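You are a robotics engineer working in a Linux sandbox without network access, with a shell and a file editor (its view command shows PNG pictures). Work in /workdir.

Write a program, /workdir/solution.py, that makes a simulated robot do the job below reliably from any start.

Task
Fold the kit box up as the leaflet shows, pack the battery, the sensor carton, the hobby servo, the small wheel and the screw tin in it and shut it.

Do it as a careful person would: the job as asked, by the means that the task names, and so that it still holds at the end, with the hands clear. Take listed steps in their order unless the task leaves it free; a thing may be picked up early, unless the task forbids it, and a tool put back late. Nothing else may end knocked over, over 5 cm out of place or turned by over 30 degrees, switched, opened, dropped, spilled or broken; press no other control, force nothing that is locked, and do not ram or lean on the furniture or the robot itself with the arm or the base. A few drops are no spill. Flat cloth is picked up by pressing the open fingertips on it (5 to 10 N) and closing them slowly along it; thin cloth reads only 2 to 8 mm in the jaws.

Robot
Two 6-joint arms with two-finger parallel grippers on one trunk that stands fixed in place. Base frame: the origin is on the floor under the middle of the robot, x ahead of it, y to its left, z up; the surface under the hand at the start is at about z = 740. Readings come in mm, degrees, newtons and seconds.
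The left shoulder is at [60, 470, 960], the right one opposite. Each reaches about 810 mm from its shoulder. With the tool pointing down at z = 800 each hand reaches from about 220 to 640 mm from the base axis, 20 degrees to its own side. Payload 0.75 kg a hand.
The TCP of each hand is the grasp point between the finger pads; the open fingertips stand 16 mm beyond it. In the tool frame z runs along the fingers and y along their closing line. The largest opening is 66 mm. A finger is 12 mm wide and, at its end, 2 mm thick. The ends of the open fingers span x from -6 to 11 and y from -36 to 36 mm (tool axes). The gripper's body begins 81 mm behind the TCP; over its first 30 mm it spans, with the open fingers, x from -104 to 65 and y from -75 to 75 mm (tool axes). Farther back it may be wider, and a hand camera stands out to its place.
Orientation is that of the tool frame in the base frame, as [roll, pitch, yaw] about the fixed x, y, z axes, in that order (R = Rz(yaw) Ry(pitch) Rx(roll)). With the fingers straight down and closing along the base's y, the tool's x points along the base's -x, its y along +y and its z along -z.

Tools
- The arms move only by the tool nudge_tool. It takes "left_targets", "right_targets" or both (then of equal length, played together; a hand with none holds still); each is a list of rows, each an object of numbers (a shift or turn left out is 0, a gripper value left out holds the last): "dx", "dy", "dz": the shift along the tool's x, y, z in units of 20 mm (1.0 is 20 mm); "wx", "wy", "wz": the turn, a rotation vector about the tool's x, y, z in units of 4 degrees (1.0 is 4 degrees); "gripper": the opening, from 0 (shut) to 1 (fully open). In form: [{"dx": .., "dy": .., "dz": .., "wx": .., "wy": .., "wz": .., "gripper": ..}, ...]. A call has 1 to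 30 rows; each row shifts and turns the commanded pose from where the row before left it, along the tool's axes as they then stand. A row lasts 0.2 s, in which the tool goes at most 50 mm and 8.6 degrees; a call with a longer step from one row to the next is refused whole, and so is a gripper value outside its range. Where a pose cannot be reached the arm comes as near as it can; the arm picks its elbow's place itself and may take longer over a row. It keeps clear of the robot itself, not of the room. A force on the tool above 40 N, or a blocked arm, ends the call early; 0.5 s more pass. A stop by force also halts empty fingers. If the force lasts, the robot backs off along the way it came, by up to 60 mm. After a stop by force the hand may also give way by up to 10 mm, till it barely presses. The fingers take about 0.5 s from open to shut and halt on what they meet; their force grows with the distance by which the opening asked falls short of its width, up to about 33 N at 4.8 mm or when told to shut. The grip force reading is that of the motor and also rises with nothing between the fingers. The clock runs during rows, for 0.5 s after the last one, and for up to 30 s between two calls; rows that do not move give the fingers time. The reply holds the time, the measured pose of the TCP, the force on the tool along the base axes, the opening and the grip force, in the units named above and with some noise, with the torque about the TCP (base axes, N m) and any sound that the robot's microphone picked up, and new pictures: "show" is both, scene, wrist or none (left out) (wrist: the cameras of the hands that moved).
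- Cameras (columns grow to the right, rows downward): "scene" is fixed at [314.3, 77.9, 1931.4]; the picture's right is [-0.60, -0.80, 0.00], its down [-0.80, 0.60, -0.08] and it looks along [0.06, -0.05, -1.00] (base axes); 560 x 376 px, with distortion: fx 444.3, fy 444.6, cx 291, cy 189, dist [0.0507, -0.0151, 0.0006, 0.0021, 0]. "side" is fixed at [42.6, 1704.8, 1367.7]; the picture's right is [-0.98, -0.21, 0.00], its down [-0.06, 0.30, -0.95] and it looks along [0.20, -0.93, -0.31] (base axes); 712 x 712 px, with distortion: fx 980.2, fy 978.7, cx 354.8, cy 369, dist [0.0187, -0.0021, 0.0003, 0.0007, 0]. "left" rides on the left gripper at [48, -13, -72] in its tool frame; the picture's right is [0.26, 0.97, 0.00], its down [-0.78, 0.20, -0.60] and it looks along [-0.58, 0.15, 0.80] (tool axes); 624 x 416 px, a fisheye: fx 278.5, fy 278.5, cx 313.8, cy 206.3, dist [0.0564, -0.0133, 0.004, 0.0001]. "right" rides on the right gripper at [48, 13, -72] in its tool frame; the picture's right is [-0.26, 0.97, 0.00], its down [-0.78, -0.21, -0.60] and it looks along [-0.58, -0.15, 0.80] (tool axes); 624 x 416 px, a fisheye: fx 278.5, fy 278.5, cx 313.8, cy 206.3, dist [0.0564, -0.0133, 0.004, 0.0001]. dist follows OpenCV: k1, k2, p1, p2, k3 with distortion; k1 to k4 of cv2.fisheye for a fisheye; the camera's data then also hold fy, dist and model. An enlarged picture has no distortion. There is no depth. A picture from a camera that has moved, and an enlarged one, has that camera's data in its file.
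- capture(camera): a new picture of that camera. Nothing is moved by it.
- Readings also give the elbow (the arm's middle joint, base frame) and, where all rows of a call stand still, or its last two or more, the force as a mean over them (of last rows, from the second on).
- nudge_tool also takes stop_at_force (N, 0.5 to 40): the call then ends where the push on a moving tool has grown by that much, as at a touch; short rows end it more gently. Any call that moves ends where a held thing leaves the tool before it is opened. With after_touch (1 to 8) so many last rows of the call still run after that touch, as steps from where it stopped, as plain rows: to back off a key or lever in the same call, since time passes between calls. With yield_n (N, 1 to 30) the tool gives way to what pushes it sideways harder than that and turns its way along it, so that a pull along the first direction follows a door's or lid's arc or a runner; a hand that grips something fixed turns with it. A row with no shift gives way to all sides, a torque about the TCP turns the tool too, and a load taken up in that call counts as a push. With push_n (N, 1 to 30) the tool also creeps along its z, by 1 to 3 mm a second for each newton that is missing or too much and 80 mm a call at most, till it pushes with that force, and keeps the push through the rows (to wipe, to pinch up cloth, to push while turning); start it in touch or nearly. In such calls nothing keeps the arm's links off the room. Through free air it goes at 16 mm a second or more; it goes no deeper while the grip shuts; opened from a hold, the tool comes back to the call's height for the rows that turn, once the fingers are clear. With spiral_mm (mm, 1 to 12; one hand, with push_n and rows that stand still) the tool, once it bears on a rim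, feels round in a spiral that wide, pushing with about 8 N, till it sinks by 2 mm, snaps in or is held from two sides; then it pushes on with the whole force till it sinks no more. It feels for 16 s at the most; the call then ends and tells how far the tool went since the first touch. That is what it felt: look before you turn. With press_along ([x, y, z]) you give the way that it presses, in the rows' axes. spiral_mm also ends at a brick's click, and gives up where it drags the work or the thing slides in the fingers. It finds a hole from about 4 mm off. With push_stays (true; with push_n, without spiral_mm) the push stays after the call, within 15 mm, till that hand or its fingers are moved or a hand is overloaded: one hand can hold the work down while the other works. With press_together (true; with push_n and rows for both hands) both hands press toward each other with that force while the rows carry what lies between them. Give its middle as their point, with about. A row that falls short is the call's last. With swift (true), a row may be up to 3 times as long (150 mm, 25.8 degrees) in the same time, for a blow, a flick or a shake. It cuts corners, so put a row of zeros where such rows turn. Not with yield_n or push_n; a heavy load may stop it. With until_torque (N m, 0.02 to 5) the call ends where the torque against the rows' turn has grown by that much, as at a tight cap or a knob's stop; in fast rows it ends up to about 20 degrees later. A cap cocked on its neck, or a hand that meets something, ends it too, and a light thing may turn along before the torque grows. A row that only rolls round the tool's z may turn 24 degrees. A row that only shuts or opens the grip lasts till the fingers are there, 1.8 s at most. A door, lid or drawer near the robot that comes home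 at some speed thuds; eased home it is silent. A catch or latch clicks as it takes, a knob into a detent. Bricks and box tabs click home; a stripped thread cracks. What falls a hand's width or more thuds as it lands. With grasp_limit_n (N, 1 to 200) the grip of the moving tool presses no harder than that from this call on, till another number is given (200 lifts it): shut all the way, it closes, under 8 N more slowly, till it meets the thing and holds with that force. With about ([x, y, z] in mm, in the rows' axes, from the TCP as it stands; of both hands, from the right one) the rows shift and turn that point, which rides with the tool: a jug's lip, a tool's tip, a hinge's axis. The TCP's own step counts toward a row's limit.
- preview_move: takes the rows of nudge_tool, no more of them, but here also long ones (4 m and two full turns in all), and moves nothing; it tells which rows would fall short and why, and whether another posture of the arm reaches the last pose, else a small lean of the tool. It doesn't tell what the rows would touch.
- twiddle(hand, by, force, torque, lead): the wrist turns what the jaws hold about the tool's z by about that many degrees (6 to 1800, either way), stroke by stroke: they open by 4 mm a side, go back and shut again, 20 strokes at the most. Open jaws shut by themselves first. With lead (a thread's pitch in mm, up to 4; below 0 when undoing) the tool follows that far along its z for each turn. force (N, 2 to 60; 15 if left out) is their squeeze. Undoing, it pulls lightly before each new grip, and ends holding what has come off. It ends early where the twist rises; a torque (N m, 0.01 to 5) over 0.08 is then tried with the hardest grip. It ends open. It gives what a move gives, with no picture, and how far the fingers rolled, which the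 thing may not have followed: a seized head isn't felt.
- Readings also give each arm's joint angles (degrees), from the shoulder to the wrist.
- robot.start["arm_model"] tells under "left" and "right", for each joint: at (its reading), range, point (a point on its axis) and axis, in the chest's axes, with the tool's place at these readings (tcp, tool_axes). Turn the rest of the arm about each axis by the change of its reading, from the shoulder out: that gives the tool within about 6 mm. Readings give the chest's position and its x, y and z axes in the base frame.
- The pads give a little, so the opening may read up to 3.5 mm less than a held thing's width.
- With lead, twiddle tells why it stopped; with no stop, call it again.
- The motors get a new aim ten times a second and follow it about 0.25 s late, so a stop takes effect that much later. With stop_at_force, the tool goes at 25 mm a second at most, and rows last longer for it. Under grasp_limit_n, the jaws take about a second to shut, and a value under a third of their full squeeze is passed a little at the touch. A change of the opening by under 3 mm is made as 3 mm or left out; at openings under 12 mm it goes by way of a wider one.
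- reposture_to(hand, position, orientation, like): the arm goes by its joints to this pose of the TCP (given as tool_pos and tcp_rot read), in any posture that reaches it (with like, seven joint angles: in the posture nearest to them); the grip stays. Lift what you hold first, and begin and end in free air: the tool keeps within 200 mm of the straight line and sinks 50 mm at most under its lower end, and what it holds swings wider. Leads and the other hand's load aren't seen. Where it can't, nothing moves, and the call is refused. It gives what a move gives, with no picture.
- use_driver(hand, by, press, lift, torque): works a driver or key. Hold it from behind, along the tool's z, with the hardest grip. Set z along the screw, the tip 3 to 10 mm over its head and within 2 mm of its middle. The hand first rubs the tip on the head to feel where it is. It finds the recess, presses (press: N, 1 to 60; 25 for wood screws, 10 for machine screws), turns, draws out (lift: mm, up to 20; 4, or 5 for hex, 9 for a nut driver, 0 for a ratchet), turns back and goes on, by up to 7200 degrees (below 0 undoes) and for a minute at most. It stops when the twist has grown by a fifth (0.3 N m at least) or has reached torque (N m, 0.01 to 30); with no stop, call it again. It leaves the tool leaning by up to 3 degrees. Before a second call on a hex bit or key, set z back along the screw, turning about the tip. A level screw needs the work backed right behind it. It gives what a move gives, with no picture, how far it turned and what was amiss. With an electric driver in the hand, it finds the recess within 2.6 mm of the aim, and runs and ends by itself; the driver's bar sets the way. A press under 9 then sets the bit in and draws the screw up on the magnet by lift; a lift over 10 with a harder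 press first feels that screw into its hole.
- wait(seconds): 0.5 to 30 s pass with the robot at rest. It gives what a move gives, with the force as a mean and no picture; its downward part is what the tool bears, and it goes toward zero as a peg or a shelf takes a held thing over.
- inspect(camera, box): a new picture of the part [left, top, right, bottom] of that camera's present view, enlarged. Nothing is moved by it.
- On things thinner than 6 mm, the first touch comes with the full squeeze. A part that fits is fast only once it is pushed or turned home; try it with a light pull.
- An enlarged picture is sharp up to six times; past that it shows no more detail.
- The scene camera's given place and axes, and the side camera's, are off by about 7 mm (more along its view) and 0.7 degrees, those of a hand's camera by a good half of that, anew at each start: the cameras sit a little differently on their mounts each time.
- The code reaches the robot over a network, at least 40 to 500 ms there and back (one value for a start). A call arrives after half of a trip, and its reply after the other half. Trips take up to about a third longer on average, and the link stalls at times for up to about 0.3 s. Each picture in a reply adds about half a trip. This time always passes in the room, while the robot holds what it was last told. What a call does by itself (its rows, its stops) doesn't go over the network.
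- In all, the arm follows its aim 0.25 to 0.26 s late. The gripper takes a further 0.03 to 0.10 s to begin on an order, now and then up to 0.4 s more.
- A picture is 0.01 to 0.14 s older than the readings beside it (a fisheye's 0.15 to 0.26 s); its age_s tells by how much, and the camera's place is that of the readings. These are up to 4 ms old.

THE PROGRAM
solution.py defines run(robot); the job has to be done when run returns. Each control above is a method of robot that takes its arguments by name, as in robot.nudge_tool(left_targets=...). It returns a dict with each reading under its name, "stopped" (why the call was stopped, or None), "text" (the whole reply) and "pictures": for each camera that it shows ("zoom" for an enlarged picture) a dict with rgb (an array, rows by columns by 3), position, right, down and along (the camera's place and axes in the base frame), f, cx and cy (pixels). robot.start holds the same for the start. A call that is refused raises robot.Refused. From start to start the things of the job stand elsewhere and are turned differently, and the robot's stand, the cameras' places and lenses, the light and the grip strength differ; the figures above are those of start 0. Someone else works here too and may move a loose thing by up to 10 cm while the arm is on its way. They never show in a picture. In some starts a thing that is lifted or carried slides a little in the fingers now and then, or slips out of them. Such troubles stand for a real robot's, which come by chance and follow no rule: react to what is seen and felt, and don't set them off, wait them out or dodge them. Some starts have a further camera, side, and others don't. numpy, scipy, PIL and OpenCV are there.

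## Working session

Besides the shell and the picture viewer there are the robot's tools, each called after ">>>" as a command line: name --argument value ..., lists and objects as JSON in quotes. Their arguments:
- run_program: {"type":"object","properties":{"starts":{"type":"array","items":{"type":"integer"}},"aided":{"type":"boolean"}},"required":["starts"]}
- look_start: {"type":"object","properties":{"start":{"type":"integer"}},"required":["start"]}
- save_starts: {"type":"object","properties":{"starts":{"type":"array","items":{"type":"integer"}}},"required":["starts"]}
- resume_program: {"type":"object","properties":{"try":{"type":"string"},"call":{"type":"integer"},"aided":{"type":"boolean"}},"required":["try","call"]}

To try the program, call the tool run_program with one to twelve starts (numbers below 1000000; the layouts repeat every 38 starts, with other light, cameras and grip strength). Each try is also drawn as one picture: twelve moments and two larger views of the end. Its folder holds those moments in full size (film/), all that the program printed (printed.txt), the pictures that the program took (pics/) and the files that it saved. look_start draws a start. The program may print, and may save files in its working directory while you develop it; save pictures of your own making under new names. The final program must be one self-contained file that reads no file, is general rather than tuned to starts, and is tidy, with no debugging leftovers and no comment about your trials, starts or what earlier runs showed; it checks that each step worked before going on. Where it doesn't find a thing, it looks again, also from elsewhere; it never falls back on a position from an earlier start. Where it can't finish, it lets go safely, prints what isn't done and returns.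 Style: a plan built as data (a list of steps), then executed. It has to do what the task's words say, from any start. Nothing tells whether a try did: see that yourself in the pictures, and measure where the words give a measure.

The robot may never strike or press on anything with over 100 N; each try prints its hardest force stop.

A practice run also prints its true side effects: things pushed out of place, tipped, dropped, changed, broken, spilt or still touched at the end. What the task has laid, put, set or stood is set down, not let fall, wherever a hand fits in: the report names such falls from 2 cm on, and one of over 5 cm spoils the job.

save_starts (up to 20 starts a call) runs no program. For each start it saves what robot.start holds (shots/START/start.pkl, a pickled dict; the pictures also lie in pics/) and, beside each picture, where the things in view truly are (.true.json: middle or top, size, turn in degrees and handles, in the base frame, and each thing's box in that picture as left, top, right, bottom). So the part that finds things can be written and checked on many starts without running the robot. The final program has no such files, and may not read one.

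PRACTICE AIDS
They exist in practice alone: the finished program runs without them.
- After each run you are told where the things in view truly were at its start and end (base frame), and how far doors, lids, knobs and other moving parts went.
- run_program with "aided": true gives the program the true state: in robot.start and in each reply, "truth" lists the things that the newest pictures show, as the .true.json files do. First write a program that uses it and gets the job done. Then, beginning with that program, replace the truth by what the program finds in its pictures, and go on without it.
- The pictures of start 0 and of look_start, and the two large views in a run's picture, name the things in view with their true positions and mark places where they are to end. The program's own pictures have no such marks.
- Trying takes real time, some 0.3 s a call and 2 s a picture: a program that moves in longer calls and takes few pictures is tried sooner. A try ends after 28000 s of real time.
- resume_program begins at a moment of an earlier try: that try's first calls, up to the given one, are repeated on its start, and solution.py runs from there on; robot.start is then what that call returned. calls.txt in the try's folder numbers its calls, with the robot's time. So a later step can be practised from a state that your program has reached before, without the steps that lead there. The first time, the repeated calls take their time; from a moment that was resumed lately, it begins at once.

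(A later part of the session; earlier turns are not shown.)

```bash
cd /workdir; cat src/h_job.py
```

```text
# ---------------------------------------------------------------- the job

NEAR, MIDDLE, FAR = 1, 0, -1
FRONT, BACK = -1, 1
WORK_ROOM = mirrored([(60, -228), (162, -140), (162, 200), (138, 315), (75, 382)])


def distance_to(points, hull):
    """How far points lie outside the convex hull of other points, seen from above."""
    hull = cv2.convexHull(np.float32(hull)[:, :2].copy())
    return -np.array([cv2.pointPolygonTest(hull, (float(p[0]), float(p[1])), True) for p in points])


def footprint(box):
    return box.point(np.vstack(box.outlines()))


def between(box, at, n):
    """The box at n + 1 even steps from where it is to another place."""
    way = np.r_[at[:2] - box.at[:2], wrap(at[2] - box.at[2])]
    return [box.moved(box.at + t * way) for t in np.linspace(0, 1, n + 1)]


class Job:
    """The steps. Each begins by looking at how things stand, so that it can be done again after a mishap."""

    def __init__(self, robot):
        self.hands = Hands(robot)
        self.items = {item.name: item for item in make_items()}
        self.box = Box(0, 0, 0)
        self.holds = {}                        # where a hand is pinning the box down
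        self.scene = None                      # the scene camera's corrected place and axes
        self.seen = {'table': False, 'yellow': False}      # which cells of TOP have shown these colours
        self.stand = None                      # the corners of the leaflet's stand
        self.furniture = []
        self.near = 1                          # the sign of the box's x on the robot's side
        self.front, self.rear = self.hands.arms
        self.edge = -np.inf                    # the x of the table's edge
        self.window = {}                       # the range of x in which each side of the box can be worked on

    # -- moving and looking

    def move(self, arm, ways, height=None, **options):
        """Plays ways with one hand, braced by the other if that holds the box; with a height, travels there first."""
        ways = ways if isinstance(ways, list) else [ways]
        self.holds.pop(arm, None)
        if height is not None:
            if not arm.fits(arm.route(ways[0], height) + ways[1:]):
                ways = [arm.eased(way) for way in ways]
            ways = arm.route(ways[0], height) + ways[1:]
        options.setdefault('brace', next(iter(self.holds), None) if any(w.push[:2].any() for w in ways) else None)
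        self.hands.move({arm: ways}, **options)

    def view(self, arm, way=None, height=110):
        """A picture from a hand's camera, taken at a way."""
        if way is None:
            reply = self.hands.call('capture', camera=arm.name)
        else:
            self.move(arm, arm.eased(Way(way.p, way.R, OPENING, dwell=1)), height, show='wrist')
            reply = self.hands.reply
        return View(reply['pictures'][arm.name]).ride_on(arm, self.edge)

    def vantage(self, y, z=130, tilt=20, aside=None):
        """A way from which a hand at one end of the box looks along it; or across it, from so far toward the robot."""
        end = (0, np.sign(y))
        return Way(self.box.point(self.near * (aside or 0), y, z),
                   lean(self.box, end, tilt, end if aside is None else (self.near, 0)))

    def look(self, arm, *ways, creases=(), folds=None, height=110):
        """Finds the box and the angles of some creases anew; folds: the ways in which these may stand."""
        views = [self.view(arm, way, height) for way in ways or [None]]
        box, share, score = locate(self.box, views, creases, folds)
        if share < .6 or score < 15:
            views.append(self.view(arm, Way(arm.goal[0] + vec(-35, 0, 50), arm.goal[1]), height))
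            box, share, score = locate(self.box, views, creases, folds)
        if share < .5:
            raise Failed('the box is not where it was')
        if score < 15:
            raise Failed('a panel cannot be made out')
        self.box.at, self.box.fold = box.at, box.fold

    def gauge(self, arm, name, angles, ways, others=(), height=80):
        """Measures a crease."""
        self.look(arm, *ways, creases=(name, *others), folds=[{name: angle} for angle in angles], height=height)
        return self.box.fold[name]

    def overview(self):
        """Takes both hands aside for a picture from the scene camera."""
        self.holds.clear()
        for arm in self.hands.arms:
            self.hands.swing(arm, vec(150, arm.side * 230, 1030), aim(-Z, -Y * arm.side), arm.home)
        view = View(self.hands.call('capture', camera='scene')['pictures']['scene'])
        view.p, view.R = self.scene or (view.p, view.R)
        return view

    def hold(self, arm, at, R, force=22):
        """Pins the box down at a point with the shut fingertips."""
        if self.holds.get(arm) == at:
            return
        p, beside = self.box.point(at), arm in self.holds and abs(self.holds[arm][1] - at[1]) < 30
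        R = arm.eased(Way(p, arm.eased(Way(p + Z * 60, R)).R)).R
        self.move(arm, [touching(p + Z * (18 if beside else 60), R), touching(p + Z * 6, R, step=25),
                        touching(p, R, force, step=1.5)], 20 if beside else 100, grasp_limit_n=200)
        if abs(arm.tip()[2] - arm.goal[0][2]) > 7:
            raise Failed('the %s hand did not land on the box' % arm.name)
        self.holds[arm] = at

    def hold_floor(self, arm, y, x=0, force=22):
        end = FRONT if arm is self.front else BACK
        self.hold(arm, (x, y, CARD), lean(self.box, (0, end), 26 if y > END else 20, (0, -end)), force)

    def let_go(self):
        """Opens what is gripped and lifts both hands clear."""
        self.holds.clear()
        for arm in self.hands.arms:
            for _ in range(2):
                p, R = arm.pose()
                grip = min(OPENING, arm.width + 14) if arm.width > 1.5 else 0
                try:
                    if p[2] < TABLE + 140:
                        self.move(arm, [Way(p + Z, R, grip, step=.5, dwell=2), Way(p + Z * 30, R, step=8),
                                        arm.eased(Way(vec(*p[:2], TABLE + 150), R))])
                    break
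                except Failed:
                    continue

    def find_again(self):
        """Looks for the box all over the table."""
        if self.scene is None:
            return
        view = self.overview()
        box = self.box.moved(self.box.at)
        if find_box(view, box, box.at[2] + np.arange(-40, 41, 2.)) > .4 and np.linalg.norm(box.at - self.box.at) > 14:
            self.box.at = box.at

    # -- finding things

    def survey(self):
        """Finds the blank, calibrates both arms against it, and finds the things."""
        for arm in self.hands.arms:
            arm.forget()
        scene = self.overview()
        if find_box(scene, self.box, np.arange(0, 360, 2.)) < .45:
            raise Failed('the blank is not in sight')
        self.calibrate()
        fit_view(scene, self.box, (8, 5, 3, 2), (8, .8))
        self.scene = scene.p, scene.R
        self.near = 1 if cosd(self.box.at[2]) < 0 else -1
        self.front, self.rear = self.hands.arms[::self.near]
        self.search(list(self.items.values()), scene)
        self.lay_out()

    def lay_out(self):
        """Notes the furniture, and where a hand fits between the box and the robot's body or the stand."""
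        table = self.seen['table']
        self.furniture = [solid(c) for c in (self.stand, find_bin(self.seen['yellow'] & ~table)) if c is not None]
        for arm in self.hands.arms:
            arm.furniture = [BODY] + self.furniture
        self.edge = TOP[0][0] + 10 * (np.flatnonzero(table[:55].sum(1) < 16).max(initial=0) + 1)
        stand = np.inf if self.stand is None else self.stand[:, 0].min()
        for which, body, apart in ((NEAR, 388, 135), (MIDDLE, 355, 135), (FAR, 345, 166)):
            least = max(body, self.edge + 56)
            self.window[which] = least, max(least + 22, min(410, stand - apart))

    def calibrate(self):
        hands, box, sights = self.hands, self.box, []
        middle = vec(385, np.clip(box.point(0, 83, 0)[1], -40, 40), TABLE)
        for arm in hands.arms:
            hands.swing(arm, vec(330, arm.side * 250, 960), aim(-Z, -X), arm.home)
        for x, y, z, turn, ahead, aside in ((-10, 130, 190, -20, 0, 0), (30, 150, 110, -80, -10, 0),
                                            (-40, 190, 70, -80, 0, -15), (-60, 170, 90, -20, 15, -10),
                                            (20, 170, 70, 40, -15, 5), (-20, 150, 90, 80, 0, 5)):
            hands.move({arm: Way(middle + vec(x, arm.side * y, z),
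                                 aim(vec(sind(ahead), arm.side * sind(aside), -1), rot(Z * arm.side * turn) @ -X),
                                 OPENING, dwell=1) for arm in hands.arms}, show='wrist')
            first = not sights
            for arm in hands.arms:
                view = View(hands.reply['pictures'][arm.name]).ride_on(arm)
                if first:
                    arm.mount = fit_mount([view])
                tried = []
                for shift in ((0, 0), (25, 0), (-25, 0), (0, 25), (0, -25))[:5 if first else 1]:
                    view.place()
                    view.p = view.p + (*shift, 0)
                    tried.append(fit_view(view, box, (30, 20, 12, 6, 3, 2), (15, 4)))
                sights.append(max(tried, key=lambda sight: sight.count))
            if first:
                calibrate(box, sights)
        for arm in hands.arms:
            arm.mount = fit_mount([sight.view for sight in sights if sight.view.arm is arm])
        seen = [sight for sight in sights if sight.count >= 35]
        if len(seen) < len(sights) - 2 or calibrate(box, seen) > 1.3:
            raise Failed('the pictures of the blank do not agree')

    def search(self, items, scene):
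        """Looks for things all over the table: with the scene camera, then with the hands' from several places."""
        def scour(view):
            for item in items:
                at, score = item.find(view, *TOP)
                if score > max(item.score, item.sure):
                    item.at, item.score = at, score
            plan = Plan(view, *TOP, 10., 0)
            self.seen = {colour: cells | (plan.maps[colour] > .6) for colour, cells in self.seen.items()}
            if self.stand is None:
                self.stand = find_stand(view)

        for item in items:
            item.score = 0.
        scour(scene)
        for x, y, turn in ((300, 380, 0), (330, 300, 60), (400, 420, -50), (400, 200, 0)):
            ways = {arm: Way(vec(x, arm.side * y, 990), aim(-Z, rot(Z * arm.side * turn) @ -X), OPENING, dwell=1)
                    for arm in self.hands.arms}
            self.hands.move({arm: arm.route(way, 150) for arm, way in ways.items()}, show='wrist')
            for arm in self.hands.arms:
                scour(View(self.hands.reply['pictures'][arm.name]).ride_on(arm))
            if all(item.score for item in items):
                return

    def nearest(self, p):
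        return self.hands.left if p[1] > 0 else self.hands.right

    def facing(self, arm, item, height, turn):
        """A way from which a hand looks at a thing: over it, or as much nearer the shoulder as is needed."""
        inward = arm.inward(item.at)
        R = aim(-Z, rot(Z * turn) @ inward)
        for back in range(0, 400, 20):
            p = vec(*item.at[:2], TABLE + height) + inward * back
            if arm.span(p) < 545 and room(self.furniture, p, R, OPENING) > 2 * BERTH:
                break
        return Way(p, R)

    def spot(self, item):
        """Looks closely at where a thing was, and all over the table if it is not there."""
        for _ in range(2):
            if item.at is not None:
                arm = self.nearest(item.at)
                for height, turn in ((110, 0), (190, 60)):
                    view = self.view(arm, self.facing(arm, item, height, turn))
                    at, score = item.find(view, item.at[:2] - 160, item.at[:2] + 160)
                    if score > max(.6, item.sure):
                        item.at = at
                        return
            self.search([item], self.overview())
        raise Failed('the %s is not in sight' % item.name)

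    # -- handling things

    def others(self, item):
        return [other for other in self.items.values() if other is not item and other.at is not None]

    def around(self, item):
        """The other things and the box's standing panels, as solids."""
        panels = [self.box.point(outline) for outline in self.box.outlines() if outline[:, 2].max() > 12]
        return ([solid(other.top()) for other in self.others(item)]
                + [solid(np.vstack([panel + d for d in np.r_[np.eye(3), -np.eye(3)] * CARD])) for panel in panels])

    def free_places(self, item, arm, keep_out, margin):
        """Bare places in the open for a thing, within easy reach and outside some outlines; the nearest first."""
        bare = cv2.erode(np.uint8(self.seen['table']), np.ones((2 * int((item.radius + 10) / 10) + 1,) * 2, np.uint8))
        places = np.argwhere(bare) * 10. + TOP[0]
        places = np.c_[places, np.full(len(places), TABLE)]
        places = places[(np.abs(arm.span(places) - 380) < 170) & (places[:, 1] * arm.side > 0)]
        ring = np.array([rot(Z * a) @ vec(120, 0, 112) for a in range(0, 360, 8)])
        places = places[gap(arm.furniture, places[:, None] + ring).min(1) > BERTH + 8]
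        for outline, apart in [(other.top(), 26) for other in self.others(item)] + [(o, margin) for o in keep_out]:
            places = places[distance_to(places, outline) > item.radius + apart]
        if not len(places):
            raise Failed('there is no room for the ' + item.name)
        return places[np.linalg.norm(places[:, :2] - item.at[:2], axis=1).argsort()]

    def stays(self, item, arm, way):
        """Looks at a thing from close above it; returns whether it lies about as it was last seen."""
        was = item.at
        at, score = item.find(self.view(arm, way, 65), was[:2] - 150, was[:2] + 150)
        if score < max(.6, item.sure):
            raise Failed('the %s is no longer where it was' % item.name)
        item.at = at
        return np.linalg.norm((at - was)[:2]) < 14 and abs(wrap(at[2] - was[2], 180)) < 15

    def open_place(self, item, arm):
        """The place in the open to which a thing is best drawn."""
        p, outlines = item.top_point(), [other.top() for other in self.others(item)] + [footprint(self.box)]
        outlines += [] if self.stand is None else [self.stand]

        def freedom(to):
            gaps = [distance_to(np.linspace(p, to, 8), outline) for outline in outlines]
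            return min(min(0, d[1:].min() - min(d[0], item.radius + 5)) * 8 for d in gaps) - np.linalg.norm(to - p)

        places = self.free_places(item, arm, [footprint(self.box)], 45)[:300] + Z * THICK
        return max(places[np.linalg.norm(places - p, axis=1) > 25], key=freedom)

    def plan_rake(self, item, arm, to):
< truncated lines 295-442 >
...ths[arm][-1].dwell = 2
                paths[arm].append(Way(P[-1], paths[arm][-1].R, push=-force * Z, dwell=1))
            box.at = goal.copy()
            self.hands.move(paths)
        raise Failed('the box does not follow the hands')

    def pinch(self, arm, cut, width, rest, turn):
        self.move(arm, pinch_ways(cut, width, rest, turn)[0], 60, step=15)
        u, z = cut.finger(arm, -1)
        if abs(z - CARD) > 7:
            raise Failed('the finger did not land beside the crease')
        self.move(arm, pinch_ways(cut, width, rest, turn, -u)[1], step=15, grasp_limit_n=12 if rest < 3 else 10)
        arm.nudge = arm.nudge + Z * (CARD - z)

    def fold_panel(self, arm, pin, name, crease, pitches, size, most, press, least, ears=()):
        """Starts a panel's crease by pinching, then bends it to most, until it stays at least at an angle."""
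        box, pinched = self.box, False
        for _ in range(8):
            cut = Cut(box, *crease, pitches[0])
            ways = [cut.over(-55), cut.over(30)] if name != 'flap' else [cut.over(-20), self.vantage(420, 110)]
            angle = self.gauge(arm, name, np.arange(0, 125, 4.), ways, ears if box.fold[name] > 50 else ())
            if angle >= least:
                return
            self.hold_floor(self.front if arm is self.rear else self.rear, *pin)
            pinched = angle < (16 if pinched else 28)
            if pinched:
                self.pinch(arm, Cut(box, *crease, pitches[0]), size[0], max(0, angle), 32)
                box.fold[name] += 9
                continue
            cut = Cut(box, *crease, pitches[1])
            bend, back = bend_ways(cut, *size, angle, most - 3 * bool(press), press)
            self.move(arm, bend, 70)
            for _ in range(4):
                short = most - cut.bent(arm)
                if short < 1.5:
                    break
                last = bend[-1]
                last.p, last.step, last.dwell = last.p + cut.v(*polar(min(short, 8) * .66, most + 90)), 2, 3
                self.move(arm, last)
            self.hands.call('wait', seconds=6)
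            self.move(arm, back)
            box.fold.update({name: KEEPS * most, **{ear: -40 for ear in ears}})
        raise Failed('the crease does not keep its fold')

    def fold_side(self, which):
        s = which * self.near
        self.box.loose = [('side', s)]
        self.slide(50, which, -50)
        self.fold_panel(self.front, (52, -32 * s), ('side', s), ((s * SIDE, -50), (s, 0), (0, -1)),
                        (12, 12) if which == NEAR else (15, 18), (51.7, 186), 153, 8, 84,
                        (('front ear', s), ('back ear', s)))

    def fold_wing(self, which):
        s = which * self.near
        self.box.loose = [('wing', s)]
        self.slide(140, which, 282)
        self.fold_panel(self.rear, (164, -44 * s), ('wing', s), ((s * WING, 282), (s, 0), (0, 1)),
                        (12, 14) if which == NEAR else (4, 16), (44.4, 169), 160, 2, 94)

    def fold_flap(self):
        self.box.loose = ['flap']
        self.slide(140, MIDDLE, LID_END)
        self.fold_panel(self.rear, (162, 0), 'flap', ((0, LID_END), (0, 1), (self.near, 0)),
                        (0, 0), (43.4, 163), 112, 0, 52)

    def fold_ear(self, end, which):
        box, s = self.box, which * self.near
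        name = ('front ear' if end == FRONT else 'back ear', s)
        arm, holder, pin = (self.front, self.rear, 60) if end == FRONT else (self.rear, self.front, -35)
        box.loose = [name]
        self.slide(50, which, end * 120)
        for _ in range(3):
            angle = self.gauge(arm, name, np.arange(-72, 116, 5.), [self.vantage(end * 150)], [('side', s)] * (end == FRONT))
            if angle > 80:
                return
            self.hold_floor(holder, pin)
            bend, back = ear_ways(box, s, end, angle)
            self.move(arm, bend, 80, step=20)
            self.hands.call('wait', seconds=5)
            self.move(arm, back, step=20)
            box.fold[name] = 87
        raise Failed('the ear does not stay in')

    def square_sides(self, y=-55, ears=(('front ear', 1), ('front ear', -1))):
        """Sets both sides upright, so that the inner wall will pass between them."""
        sides, height = (('side', 1), ('side', -1)), 75 if self.box.fold['front'] < 20 else 130
        for _ in range(3):
            self.look(self.front, self.vantage(-150), creases=(*sides, *ears), height=130)
            leaning = [s for _, s in sides if self.box.fold['side', s] < 87]
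            if not leaning:
                return
            self.hold_floor(self.rear, y + 110)
            for s in leaning:
                self.move(self.front, square_ways(Cut(self.box, (s * SIDE, y), (s, 0), (0, -1), 15)), height, step=20)
                self.box.fold['side', s] = 90

    def front_cut(self, y=END):
        return Cut(self.box, (0, -y), (0, -1), (self.near, 0))

    def gauge_front(self):
        """Measures the front wall's angle and the sum of the two creases above it."""
        self.box.loose = ['front']
        folds = [{'front': a, 'top': .2 * b + b * b / 800, 'inner': .8 * b - b * b / 800}
                 for a in (0, *range(10, 92, 5)) for b in (*range(0, 40, 4), *range(40, 181, 10))]
        self.look(self.front, self.vantage(-220), self.front_cut().over(10, 130, 70),
                  creases=('front', 'inner'), folds=folds, height=130)
        fold = self.box.fold
        return fold['front'], fold['top'] + fold['inner']

    def raise_front(self):
        for _ in range(6):
            front, over = self.gauge_front()
            if front > 30:
                return
            self.hold_floor(self.rear, 74)
            if over < 9:
                self.pinch(self.front, self.front_cut(ROLL), 50.1, max(0, over), 40)
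                self.box.fold['inner'] = 14
            else:
                self.move(self.front, raise_ways(self.front_cut(), 50 * sind(over) + 109 * sind(front)), 60, step=20)
                self.box.fold.update(front=46, top=4, inner=15)
        raise Failed('the front wall does not stay up')

    def press_wall(self, y):
        """The rear hand presses on the top of the double wall."""
        box, arm = self.box, self.rear
        p = box.point(self.near * 75, y, HIGH + 2)
        R = arm.eased(Way(p + Z * 25, lean(box, (0, 1), 22, (0, -1)))).R
        self.move(arm, [Way(p + Z * 25, R, 0), Way(p + Z * 8, R, step=8, dwell=1),
                        Way(p, R, push=box.R @ vec(0, -2, -14), step=1.5),
                        Way(p - Z, R, push=box.R @ vec(0, -3, -27), step=.5, dwell=5)], 80)
        self.move(arm, [Way(p + Z * 3, R, step=1), Way(p + Z * 25, R, step=10), Way(box.point(0, 100, 130), R)])

    def lock_front(self):
        """Rolls the inner wall over the ears, clamps it and works it up and down until its tabs click into the floor."""
        box, arm, clicks = self.box, self.front, self.hands.clicks
        if box.fold['top'] + box.fold['inner'] > 55:
            self.square_sides(-25, ())
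        front, over = self.gauge_front()
        self.hold_floor(self.rear, 74)
        cut = Cut(box, (-self.near * 45, -END), (0, -1), (self.near, 0))
        box.fold.update(front=52, top=35, inner=65)
        roll = roll_ways(cut, front, over) if front < 80 else [cut.way(-3.3, z, 0, 0, grip=40) for z in (75, 16)]
        self.move(arm, roll + [clamp_way(cut, -4, 16)], 130, step=15, grasp_limit_n=200)
        for tilt in (10, 16):
            if arm.width > 11.5:
                z = arm.tip()[2] - TABLE
                self.move(arm, [clamp_way(cut, tilt, z + 1, 4), clamp_way(cut, -4, z - 1)])
        for shift in (3, 0, 6):
            if self.hands.clicks < clicks + 2 and arm.width < 11.5:
                self.move(arm, clamp_way(cut, -4, arm.tip()[2] - TABLE), grasp_limit_n=13)
                self.press_wall(box.local(arm.tip())[1] + shift)
        p, R = arm.pose()
        self.move(arm, [Way(p, R, 45, dwell=2), Way(p + Z * 70, R)], step=15)
        if self.hands.clicks < clicks + 2 and front < 80:
            raise Failed('the tabs did not click')
        box.fold.update({'front': 90, 'top': 82, 'inner': 98, ('side', 1): 90, ('side', -1): 90,
                         ('front ear', 1): 90, ('front ear', -1): 90})
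        box.loose = []
        self.look(arm, self.vantage(-150))

    def slot(self, item, arm):
        """Where a thing goes in the box, and the tool axes for setting it there."""
        away, left, across = item.slot
        camera = (0, -self.near * arm.side) if across else (self.near, 0)
        return self.box.point(-self.near * away, 4.5 - self.near * left, CARD), lean(self.box, (0, 0), 0, camera)

    def pack(self, name):
        """One hand puts a thing in its place while the other watches the box."""
        item = self.items[name]
        if item.at is None:
            self.spot(item)
        for arm in self.hands.arms:
            if arm is not self.nearest(item.at) or arm in self.holds:
                self.look(arm, self.vantage(300 if arm is self.rear else -260, 150, 10))
        self.spot(item)
        if np.all(np.abs(self.box.local(item.grip_point())[:2]) < SIDE - 12):
            return
        arm, offset = self.grasp(item)

        def slot_now():
            self.look(self.rear if arm is self.front else self.front)
            return self.slot(item, arm)

        self.carry(item, arm, offset, *self.slot(item, arm), slot_now)

    def gauge_lid(self):
        """Measures the back wall's and the lid's angles while no hand holds them."""
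        folds = [{'back': a, 'lid': b} for a in range(0, 91, 5) for b in range(0, 91, 5) if b < 1.2 * a + 10]
        folds += [{'back': a * 2 / 3, 'lid': a / 3} for a in np.arange(1.5, 20, 1.5)]
        self.look(self.rear, self.vantage(200, 280, 0, 100), self.vantage(380, 190),
                  creases=('back', 'lid'), folds=folds, height=280)
        return self.box.fold['back'], self.box.fold['lid']

    def gauge_gap(self, *ways):
        """Measures the lid's angle when it is nearly shut."""
        self.box.fold['back'] = 90
        return self.gauge(self.front, 'lid', np.arange(56, 93, 1.5), [self.vantage(-130, 130, 27, 100), *ways])

    def hold_wall(self):
        self.hold(self.front, (0, -90, HIGH), lean(self.box, (0, -1), 35, (0, 1)), 24)

    def lower_lid(self):
        """The rear hand brings the back wall up and holds the lid half shut; returns the lid's angle."""
        box, front, rear = self.box, self.front, self.rear
        rest = self.gauge_lid()
        for _ in range(2):
            if sum(rest) < 3:
                self.hold_wall()
                grasp, lift, back = loosen_ways(box, self.near)
                self.move(rear, grasp, 80, grasp_limit_n=10)
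                self.move(rear, lift)
                self.hands.call('wait', seconds=6)
                self.move(rear, back)
                rest = self.gauge_lid()
        self.hold_wall()
        over, down = lid_ways(box, self.near, rest)
        self.move(rear, over, 110, step=20)
        p, R = front.pose()
        self.move(front, [Way(p + Z, R, step=.5), Way(p + box.R @ vec(0, -14, 6), R, step=6),
                          Way(box.point(0, -135, 85), R)], step=20)
        for _ in range(3):
            self.move(rear, down)
            lid = self.gauge_gap(self.vantage(-150, 110, 27, 60))
            if 63 < lid < 73:
                return lid
            down.p = down.p + Z * np.clip(lid - 68, -8, 8)
        raise Failed('the lid is not where the hand should hold it')

    def shut(self):
        """Brings the lid over, tucks the flap in behind the front wall and presses the lid home."""
        box, front, rear = self.box, self.front, self.rear
        box.loose = ['back']
        tuck = tuck_ways(box, self.near, box.fold['flap'], self.lower_lid())
        self.move(front, [Way(tuck[0].p + box.R @ vec(0, -30, 0), tuck[0].R, 0, dwell=1)] + tuck, step=15)
        (p, R), (q, S) = front.pose(), rear.pose()
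        q[2] = box.point(0, 0, 47)[2]
        self.hands.move({rear: Way(q + box.R @ vec(0, -3, 0), S, push=box.R @ vec(0, -5, -8), step=2.5, dwell=2),
                         front: [Way(p, R, push=front.push, dwell=4), Way(p + box.R @ vec(0, -16, 3), R, step=3)]})

        p, R = box.point(0, -58, HIGH), lean(box, (0, -1), 15, (self.near, 0))
        self.move(front, [Way(box.point(0, -100, 100), R), Way(p + Z * 44, R), Way(p + Z * 24, R, step=10),
                          Way(p, R, push=-3 * Z, step=4, dwell=2)], step=15)
        for force in (7, 11, 16):
            if front.tip()[2] - p[2] > 1:
                self.move(front, Way(p, R, push=-force * Z, dwell=3))
        if front.tip()[2] - p[2] > 10:
            raise Failed('the flap is not behind the front wall')
        self.hands.call('wait', seconds=8)
        q, S = rear.pose()
        self.move(rear, [Way(q + box.R @ vec(0, 4, 4), S, step=2), Way(q + box.R @ vec(0, 30, 80), S, step=15),
                         self.vantage(250, 150)])
        flap, box.fold['flap'] = box.fold['flap'], 88
        if self.gauge_gap(self.vantage(-230, 90, 35)) < 85:
            box.fold['flap'] = flap
            raise Failed('the lid does not stay down')


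PLAN = [('find the blank and the things', Job.survey),
        ('make room around the blank', Job.clear),
        ('fold up the far side', Job.fold_side, FAR),
        ('fold up the near side', Job.fold_side, NEAR),
        ('fold in the near front ear', Job.fold_ear, FRONT, NEAR),
        ('fold in the far front ear', Job.fold_ear, FRONT, FAR),
        ('set the sides upright', Job.square_sides),
        ('fold up the front wall', Job.raise_front),
        ('fold down the inner wall', Job.lock_front),
        ('fold in the far back ear', Job.fold_ear, BACK, FAR),
        ('fold in the near back ear', Job.fold_ear, BACK, NEAR),
        ('fold up the near wing', Job.fold_wing, NEAR),
        ('fold up the far wing', Job.fold_wing, FAR),
        ('fold up the flap', Job.fold_flap),
        ('slide the box between the hands', Job.slide, 10, MIDDLE, 0),
        *[('pack the ' + item.name, Job.pack, item.name) for item in make_items()],
        ('shut the lid', Job.shut)]
TRIES = 4


def attempt(job, label, step, *arguments):
    """Does one step; after a mishap, lets go, finds the box again and tries anew."""
    for tried in range(TRIES):
        try:
            if tried:
                job.find_again()
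            step(job, *arguments)
            job.box.loose = []
            return True
        except (Failed, job.hands.robot.Refused) as trouble:
            print('Trouble trying to %s: %s' % (label, trouble))
            job.let_go()
    return False


def run(robot):
    job = Job(robot)
    for done, step in enumerate(PLAN):
        if not attempt(job, *step):
            print('Not done: ' + '; '.join(label for label, *_ in PLAN[done:]))
            return
    job.let_go()
    print('The box is folded, packed and shut.')
```

```bash
cd /workdir; sed -n 292,445p src/h_job.py; cat src/e_track.py
```

```text
        return max(places[np.linalg.norm(places - p, axis=1) > 25], key=freedom)

    def plan_rake(self, item, arm, to):
        """How far from its middle, and with which tool axes, the hand gets at a thing's top to draw it to a place."""
        inward, around, options = arm.inward(item.at), self.around(item), []
        for aside, tilt, swing, turn in lattice((0, item.width / 2 - 10), (0, 12, 22, 31, 39), range(-30, 31, 15),
                                                range(-100, 101, 25)):
            toward, p = rot(Z * swing) @ inward, item.top_point() + aside * inward
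            R = aim(-Z * cosd(tilt) - toward * sind(tilt), rot(Z * turn) @ toward)
            space = min(BERTH, room(arm.furniture, p, R, 0))
            if arm.easy(p, R) and space > 0 and room(around, p, R, 0) > 5:
                options.append((space - (aside + tilt + abs(swing) / 4 + abs(turn) / 8) / 20, space, aside * inward, R))
        for slack in (3, BERTH):
            for _, space, aside, R in sorted(options, key=lambda option: -option[0])[:60]:
                first, *ways = sum(rake_ways(item.top_point() + aside, to + aside, R), [])
                if (all(arm.easy(way.p, way.R) and room(around, way.p, way.R, 0) > 5 for way in [first] + ways)
                        and arm.fits(arm.route(first, 100) + ways, max(-2, space - slack))):
                    return aside, R
        raise Failed('the %s is out of reach' % item.name)

    def rake(self, item, arm):
        """Draws a thing that an upright hand cannot take into the open, with the fingertips on its top."""
        to = self.open_place(item, arm)
        aside, R = self.plan_rake(item, arm, to)
        if self.stays(item, arm, rake_ways(item.top_point() + aside, to + aside, R)[0][0]):
            land, drag = rake_ways(item.top_point() + aside, to + aside, R)
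            self.move(arm, land)
            if abs(arm.tip()[2] - land[-1].p[2]) > 8:
                raise Failed('the fingertips did not land on the ' + item.name)
            self.move(arm, drag)
            item.at[:2] = to[:2]
            self.spot(item)

    def grip_axes(self, item, arm):
        """Tool axes for taking a thing from above, with as much room as may be; None if there is none."""
        p, inward, around = item.grip_point(), arm.inward(item.at), self.around(item)
        first, step = (rot(Z * item.at[2]) @ X, 180) if item.period else (inward, 30)
        options = [aim(-Z, rot(Z * turn) @ first) for turn in range(0, 360, step)]
        options = [(min(12, room(around, p, R, item.opening)), R) for R in options if R[:, 0] @ inward > -.88
                   and min(room(arm.furniture, p + Z * h, R, OPENING) for h in (0, 30, 60)) > BERTH]
        options = [(space + 4 * R[:, 0] @ inward, R) for space, R in options if space > 3]
        return max(options, key=lambda option: option[0])[1] if options and arm.span(p) < 590 else None

    def grasp(self, item):
        """Takes a thing that was just seen; returns the hand and the thing's middle on its underside in tool axes."""
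        for _ in range(7):
            arm, yaw = self.nearest(item.at), item.at[2]
            R = self.grip_axes(item, arm)
            if R is None:
                self.rake(item, arm)
            elif self.stays(item, arm, Way(vec(*item.at[:2], TABLE + 65), R)):
                break
        else:
            raise Failed('the hand does not get at the ' + item.name)
        R = rot(Z * wrap(item.at[2] - yaw, 180)) @ R
        p = item.grip_point()
        self.move(arm, [Way(p + Z * 30, R, item.opening), Way(p, R, step=8)], step=20)
        if arm.tip()[2] - p[2] > 6:
            raise Failed('the hand met something at the ' + item.name)
        self.move(arm, Way(p, R, 0, dwell=5), grasp_limit_n=25)
        if abs(arm.width + 1.5 - item.width) > 5:
            raise Failed('the %s is not properly in the fingers' % item.name)
        return arm, R.T @ (vec(*item.at[:2], TABLE) - p)

    def carry_ways(self, item, arm, p1, R1):
        """Ways that keep a gripped thing low, rise only to pass over the box, and go round the furniture."""
        p0, R0 = arm.pose()
        for corner in [p0] + [vec(min(p0[0], x), *p0[1:]) for x in self.box.at[0] + vec(70, 0)]:
            path = np.r_[np.linspace(p0, corner, 3)[:-1], np.linspace(corner, p1, 9)]
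            turns = np.r_[0, 0, np.linspace(0, arm.heading(p1, R1) - arm.heading(corner, R0), 9)]
            path[:, 2] = TABLE + np.interp(distance_to(path, footprint(self.box)) - item.radius, (25, 90), (HIGH + 23, 36))
            ways = [Way(p0 + Z * 12, R0, step=6)] + [arm.eased(Way(p, rot(Z * a) @ R0)) for p, a in zip(path, turns)]
            apart = gap(self.furniture, path)
            if apart.min() >= min(apart[0] - 2, item.radius + BERTH) and arm.fits(ways, BERTH):
                break
        return ways

    def carry(self, item, arm, offset, to, R, before_setting_down=None):
        """Carries a gripped thing to a place and sets it down there."""
        (p0, R0), p1 = arm.pose(), to - R @ offset
        ways = self.carry_ways(item, arm, p1, R)
        try:
            self.move(arm, ways, step=25, laden=True)
            if before_setting_down:
                to, R = before_setting_down()
                p1 = to - R @ offset
            self.move(arm, [arm.eased(Way(vec(*p1[:2], ways[-1].p[2]), R)), Way(p1 + Z * 10, R, step=12),
                            Way(p1 - Z, R, push=-3 * Z, step=3)], laden=True)
            if abs(arm.width + 1.5 - item.width) > 6:
                raise Failed('the %s slipped from the fingers' % item.name)
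            if np.linalg.norm((arm.tip() - p1)[:2]) > 12 or arm.tip()[2] - p1[2] > THICK + 6:
                raise Failed('the %s does not go down to its place' % item.name)
        except Failed:
            item.at[:2] = arm.tip()[:2]
            if arm.width > item.width / 2:
                self.move(arm, [Way(p0 + Z * 30, R0), Way(p0, R0, step=5)], HIGH + 23)
                item.at[:2] = p0[:2]
            raise
        p = vec(*p1[:2], max(p1[2], arm.tip()[2] - 2))
        self.move(arm, [Way(p, R, min(OPENING, item.width + 10), dwell=3), Way(p + Z * 25, R, step=8),
                        arm.eased(Way(vec(*p[:2], TABLE + 95), R))], step=20)
        item.at = vec(*to[:2], item.at[2] + rotvec(R @ R0.T)[2])

    # -- the steps

    def work_place(self, y, which):
        return vec(self.window[which][1] - 12, self.near * y, 90 + 90 * self.near)

    def clear(self):
        """Moves the things that lie where the blank and the fingers will pass."""
        sweep = between(self.box, self.work_place(50, FAR), 4)
        places = [self.box.moved(self.work_place(50, which)) for which in (FAR, NEAR)]
        keep_out = [np.vstack([footprint(box) for box in sweep]),
                    np.vstack([box.point(np.c_[WORK_ROOM, np.zeros(len(WORK_ROOM))]) for box in places])]

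        def in_the_way(item):
            return any(distance_to([item.at], outline)[0] < item.radius + 4 for outline in keep_out)

        for item in self.items.values():
            if item.at is not None and in_the_way(item):
                self.spot(item)
                if in_the_way(item):
                    arm, offset = self.grasp(item)
                    self.carry(item, arm, offset, self.free_places(item, arm, keep_out, 20)[0], arm.goal[1])

    def slide(self, y, which, focus):
        """Drags the box square to the robot and its floor to this y, with room for a hand at one side of the focus."""
        box, goal, (least, most) = self.box, self.work_place(y, which), self.window[which]

        def lies_well():
            return (least < box.point(0, focus, 0)[0] < most and abs(box.at[1] - goal[1]) < 20
                    and abs(wrap(goal[2] - box.at[2])) < 6)

        if lies_well():
            return
        for _ in range(5):
            self.look(self.rear, self.vantage(250, 150, 10))
            if lies_well():
                return
            self.holds.clear()
            self.hold_floor(self.front, -180 if box.fold['front'] < 20 else -35, force=10)
            self.hold(self.rear, (0, 285, CARD), lean(box, (0, 1), 8, (0, 1)), 10)
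            rows = 2 + int(np.linalg.norm(vec(*(goal - box.at)[:2], 4 * wrap(goal[2] - box.at[2]))) / 9)
            sweep, paths = between(box, goal, rows), {}
            for arm in self.hands.arms:
                p, R = arm.goal
                P = [b.point(box.local(p)) for b in sweep]
                along = unit(P[-1] - P[0])
                force = 10.5 + 3.5 * along @ arm.inward(p)
                paths[arm] = [arm.eased(Way(a, b.R @ box.R.T @ R, push=force * (.45 * along - Z))) for a, b in zip(P, sweep)]
                paths[arm][-1].dwell = 2
                paths[arm].append(Way(P[-1], paths[arm][-1].R, push=-force * Z, dwell=1))
            box.at = goal.copy()
            self.hands.move(paths)

def panel_rims():
    """Points along every panel's outline, flat: panel's number, place, outward direction, whether it is a cut."""
    rims = [edge_points(panel[3]) for panel in PANELS.values()]
    index = np.repeat(range(len(rims)), [len(P) for P, _ in rims])
    P, N = map(np.vstack, zip(*rims))
    cut = ~np.any([in_outline(panel[3], P + .5 * N) for panel in PANELS.values()], 0)
    return index, np.c_[P, np.full(len(P), CARD / 2)], np.c_[N, np.zeros(len(N))], cut


RIM_PANEL, RIM_AT, RIM_AWAY, RIM_CUT = panel_rims()
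SHAPES = [np.vstack([np.linspace((*a, CARD / 2), (*b, CARD / 2), 2 + int(np.linalg.norm(b - a) / 25))[:-1]
                     for a, b in zip(panel[3], np.roll(panel[3], -1, 0))]) for panel in PANELS.values()]


def placed(box):
    """Turn and shift of every panel in the base frame."""
    R, t = map(np.array, zip(*box.frames().values()))
    return box.R @ R, box.point(t)


def first_hit(frames, eye, rays):
    """How far each ray goes before it meets card, and how squarely that face looks up."""
    best, up = np.full(len(rays), np.inf), np.zeros(len(rays))
    for R, t, panel in zip(*frames, PANELS.values()):
        o, d = (eye - t) @ R, rays @ R
        with np.errstate(divide='ignore', invalid='ignore'):
            far = np.nan_to_num((CARD / 2 - o[2]) / d[:, 2], posinf=-1, neginf=-1)
        hit = (far > 0) & (far < best) & in_outline(panel[3], o[:2] + d[:, :2] * far[:, None])
        best[hit], up[hit] = far[hit], R[2, 2] * np.sign(o[2] - CARD / 2)
    return best, up


def visible_rims(view, box, among=None):
    """The rim points that should show: numbers, flat places, pixels, normals, the colour that falls there, and
    how many pixels farther out the table should show (0 if it should not)."""
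    frames = placed(box)
    k = np.arange(len(RIM_AT)) if among is None else np.flatnonzero(among[RIM_PANEL])
    R, t = frames[0][RIM_PANEL[k]], frames[1][RIM_PANEL[k]]
    mid, away = np.einsum('nij,nj->ni', R, RIM_AT[k]) + t, np.einsum('nij,nj->ni', R, RIM_AWAY[k])
    facing = (unit(view.p - mid) * R[:, :, 2]).sum(1)
    half = np.sign(facing)[:, None] * CARD / 2
    u, n = view.across(mid + half * R[:, :, 2], np.cross(away, R[:, :, 2]), away)
    keep = view.inside(u) & (np.abs(facing) > .12) & (unit(mid - view.p) @ view.R[:, 2] > .2)
    if not keep.any():
        return None
    k, R, mid, facing, half, u, n = (a[keep] for a in (k, R, mid, facing, half, u, n))
    far, lit = np.linalg.norm(mid - view.p, axis=1), R[:, 2, 2] * np.sign(facing) > .5
    cut_face = (((view.project(mid - half * R[:, :, 2]) - u) * n).sum(1) * RIM_CUT[k]).clip(0)
    clear = first_hit(frames, view.p, view.rays(u - 3 * n))[0] > far - 3 - 2 / np.abs(facing) - far * .015
    behind, up = first_hit(frames, view.p, view.rays(u + (2.5 + cut_face)[:, None] * n))
    table = np.isinf(behind)
    shows = table | np.where(lit, cut_face > 1.2, RIM_CUT[k] & (up > .8))
    good = clear & shows & (view.sample(view.hidden, u) < .5)
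    if not good.any():
        return None
    outer = ~lit & (cut_face > 0)
    flat = RIM_AT[k] + np.where(outer[:, None], -half, half) * Z
    void = table & (view.sample(view.void, u) > .5)
    colour = np.select([lit[:, None], void[:, None], table[:, None]], [X, Y, X - Z], -X)
    blue = np.where(table & ~void, np.where(outer, 0, cut_face) + 3.5, 0)
    return [a[good] for a in (k, flat, u + (outer * cut_face)[:, None] * n, n, colour, blue)]


def colour_edges(view, u, n, colour, reach):
    """Looks across each point for the nearest strong fall of its colour."""
    s = np.arange(-reach - 3, reach + 3.1, .5)
    uv = u[:, None] + s[None, :, None] * n[:, None]
    rgb, hidden = view.sample(view.rgb, uv), view.sample(view.hidden, uv)
    signal, level = (rgb * colour[:, None]).sum(2), (rgb[..., 0] + rgb[..., 2]) / 2
    i, k = np.arange(6, len(s) - 6), np.arange(len(u))
    before, step, after = (signal[:, i - 2 + d] - signal[:, i + 2 + d] for d in (-1, 0, 1))
    share = step / (level[:, i] + 15)
    good = (share > .11) & (step >= before) & (step >= after) & (hidden[:, i] < .5) & view.inside(uv[:, i])
    score = np.where(good, np.log(share.clip(.01, .3)) - np.abs(s[i]) / reach, -9)
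    j = score.argmax(1)
    a, b, c = before[k, j], step[k, j], after[k, j]
    off = s[i[j]] + .25 * (c - a) / np.maximum(2 * b - a - c, 1e-3)
    return score[k, j] > -9, u + off[:, None] * n


def carried_by(name):
    """Which panels turn with this crease."""
    def hangs(panel):
        return panel == name or panel != 'floor' and hangs(PANELS[panel][0])
    return np.array([hangs(panel) for panel in PANELS])


def rim_score(view, rims):
    """Counts the rim points that a picture shows, less half of those that it does not."""
    if not rims:
        return 0
    u, n, colour, blue = rims[2:]
    met, at = colour_edges(view, u, n, colour, 3.5)
    met &= (blue == 0) | (view.sample(view.bare, at + blue[:, None] * n) > -.3)
    return 1.5 * met.sum() - .5 * len(met)


def cover(views, box):
    """How many more pixels of card than of bare table lie within the box's shape."""
    outlines, total = [(R @ points.T).T + t for points, R, t in zip(SHAPES, *placed(box))], 0
    for view in views:
        shape = np.zeros(view.hidden.shape, np.uint8)
        for outline in np.split(view.project(np.vstack(outlines)), np.cumsum(list(map(len, outlines)))[:-1]):
            cv2.fillPoly(shape, [np.int32(outline.clip(-2000, 2000) * 16)], 1, shift=4)
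        total -= cv2.sumElems(view.bare * shape)[0]
    return total


def scan(box, views, folds):
    """Folds the box in that of these ways which the pictures bear out best; returns its rim score."""
    among, boxes = np.any([carried_by(name) for name in folds[0]], 0), [box.folded(fold) for fold in folds]
    covers = np.array([cover(views, other) for other in boxes])
    likely = covers.argsort()[::-1][:40]
    scores = np.array([sum(rim_score(view, visible_rims(view, boxes[i], among)) for view in views) for i in likely])
    best = np.argmax(scores + covers[likely] / 100)
    box.fold.update(folds[likely[best]])
    return scores[best]


def settle(misses, x, spread):
    """One step of a fit that is not led astray by wild misses, and that expects x to be 0 give or take spread."""
    r, step = misses(x), np.zeros(len(x))
    J = np.column_stack([misses(x + d) - r for d in .01 * np.eye(len(x))]) / .01
    for _ in range(12):
        weighted = J.T / (1 + (r + J @ step) ** 2)
        step = -np.linalg.solve(weighted @ J + np.diag(spread ** -2.), weighted @ r + x / spread ** 2)
    return x + step


def track(box, views, creases, unsure, reaches):
    """Fits the box's place and some creases to pictures, leaving out what turns with the unsure ones.

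    Returns the share of the rim that was met, across and along the box."""
    sure = ~np.any([carried_by(name) for name in (None, *unsure)], 0)
    at0, fold0, eyes = box.at.copy(), [box.fold[c] for c in creases], [(view.p, view.R) for view in views]
    spread = np.r_[7, 7, 1.7, np.full(len(creases), 7), np.tile(np.repeat((.17, .07), 3), len(views))]
    x = np.zeros(len(spread))

    def edges(x):
        box.at = at0 + x[:3]
        box.fold.update(zip(creases, fold0 + x[3:3 + len(creases)]))
        for view, (p, R), y in zip(views, eyes, x[3 + len(creases):].reshape(-1, 6)):
            view.p, view.R = p + y[:3], rot(y[3:]) @ R
        R, t = placed(box)
        return np.concatenate([((view.project(np.einsum('nij,nj->ni', R[RIM_PANEL[k]], flat) + t[RIM_PANEL[k]]) - u) * n).sum(1)
                               for view, k, flat, n, _, u in found])

    for reach in reaches:
        rims = [(view, visible_rims(view, box, sure)) for view in views]
        found = [(view, r[0], r[1], r[3], *colour_edges(view, *r[2:5], reach)) for view, r in rims if r]
        if not found:
            return np.zeros(2)
        k, good = (np.concatenate([f[i] for f in found]) for i in (1, 4))
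        for _ in range(2):
            x = settle(lambda x: edges(x)[good] / max(.7, reach / 5), x, spread)
        met = good & (np.abs(edges(x)) < 2)
    across = np.abs(RIM_AWAY[k, 0]) > .7
    return vec(*[(met[kind].sum() + 3) / (kind.sum() + 6) for kind in (across, ~across)])


def locate(expected, views, creases=(), folds=None):
    """Tracks the box from where it should be, and from round about if it is not plainly there.

    Returns the box, the share of its rim that was met, and the score of the best of the folds."""
    loose, tried = [name for name in expected.loose if name not in creases], []
    loose += [('front ear', s) for s in (1, -1) if expected.fold['inner'] > 85]

    def start_from(at, handicap):
        box, score = expected.moved(at), np.inf
        for view in views:
            view.place()
        shares = track(box, views, creases, loose + list(folds[0] if folds else ()), (24, 14, 8, 4, 2.5))
        if folds:
            score = scan(box, views, folds)
            shares = track(box, views, creases, loose, (6, 4, 2.5))
        tried.append((shares.sum() - handicap, box, shares.min(), score))
        return max(tried, key=lambda t: t[0])[1:]

    box, share, score = start_from(expected.at, 0)
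    if share < .65 or np.linalg.norm((box.at - expected.at) * (1, 1, 5)) > 12:
        for shift in (X, -X, Y, -Y):
            box, share, score = start_from(expected.at + 24 * shift, .08)
        at, pivot = box.at, views[0].on_level(views[0].c, TABLE)[0, :2]
        for turn in (4, -4, 8, -8):
            box, share, score = start_from(vec(*pivot + rot(Z * turn)[:2, :2] @ (at[:2] - pivot), at[2] + turn), .08)
    return box, share, score
```

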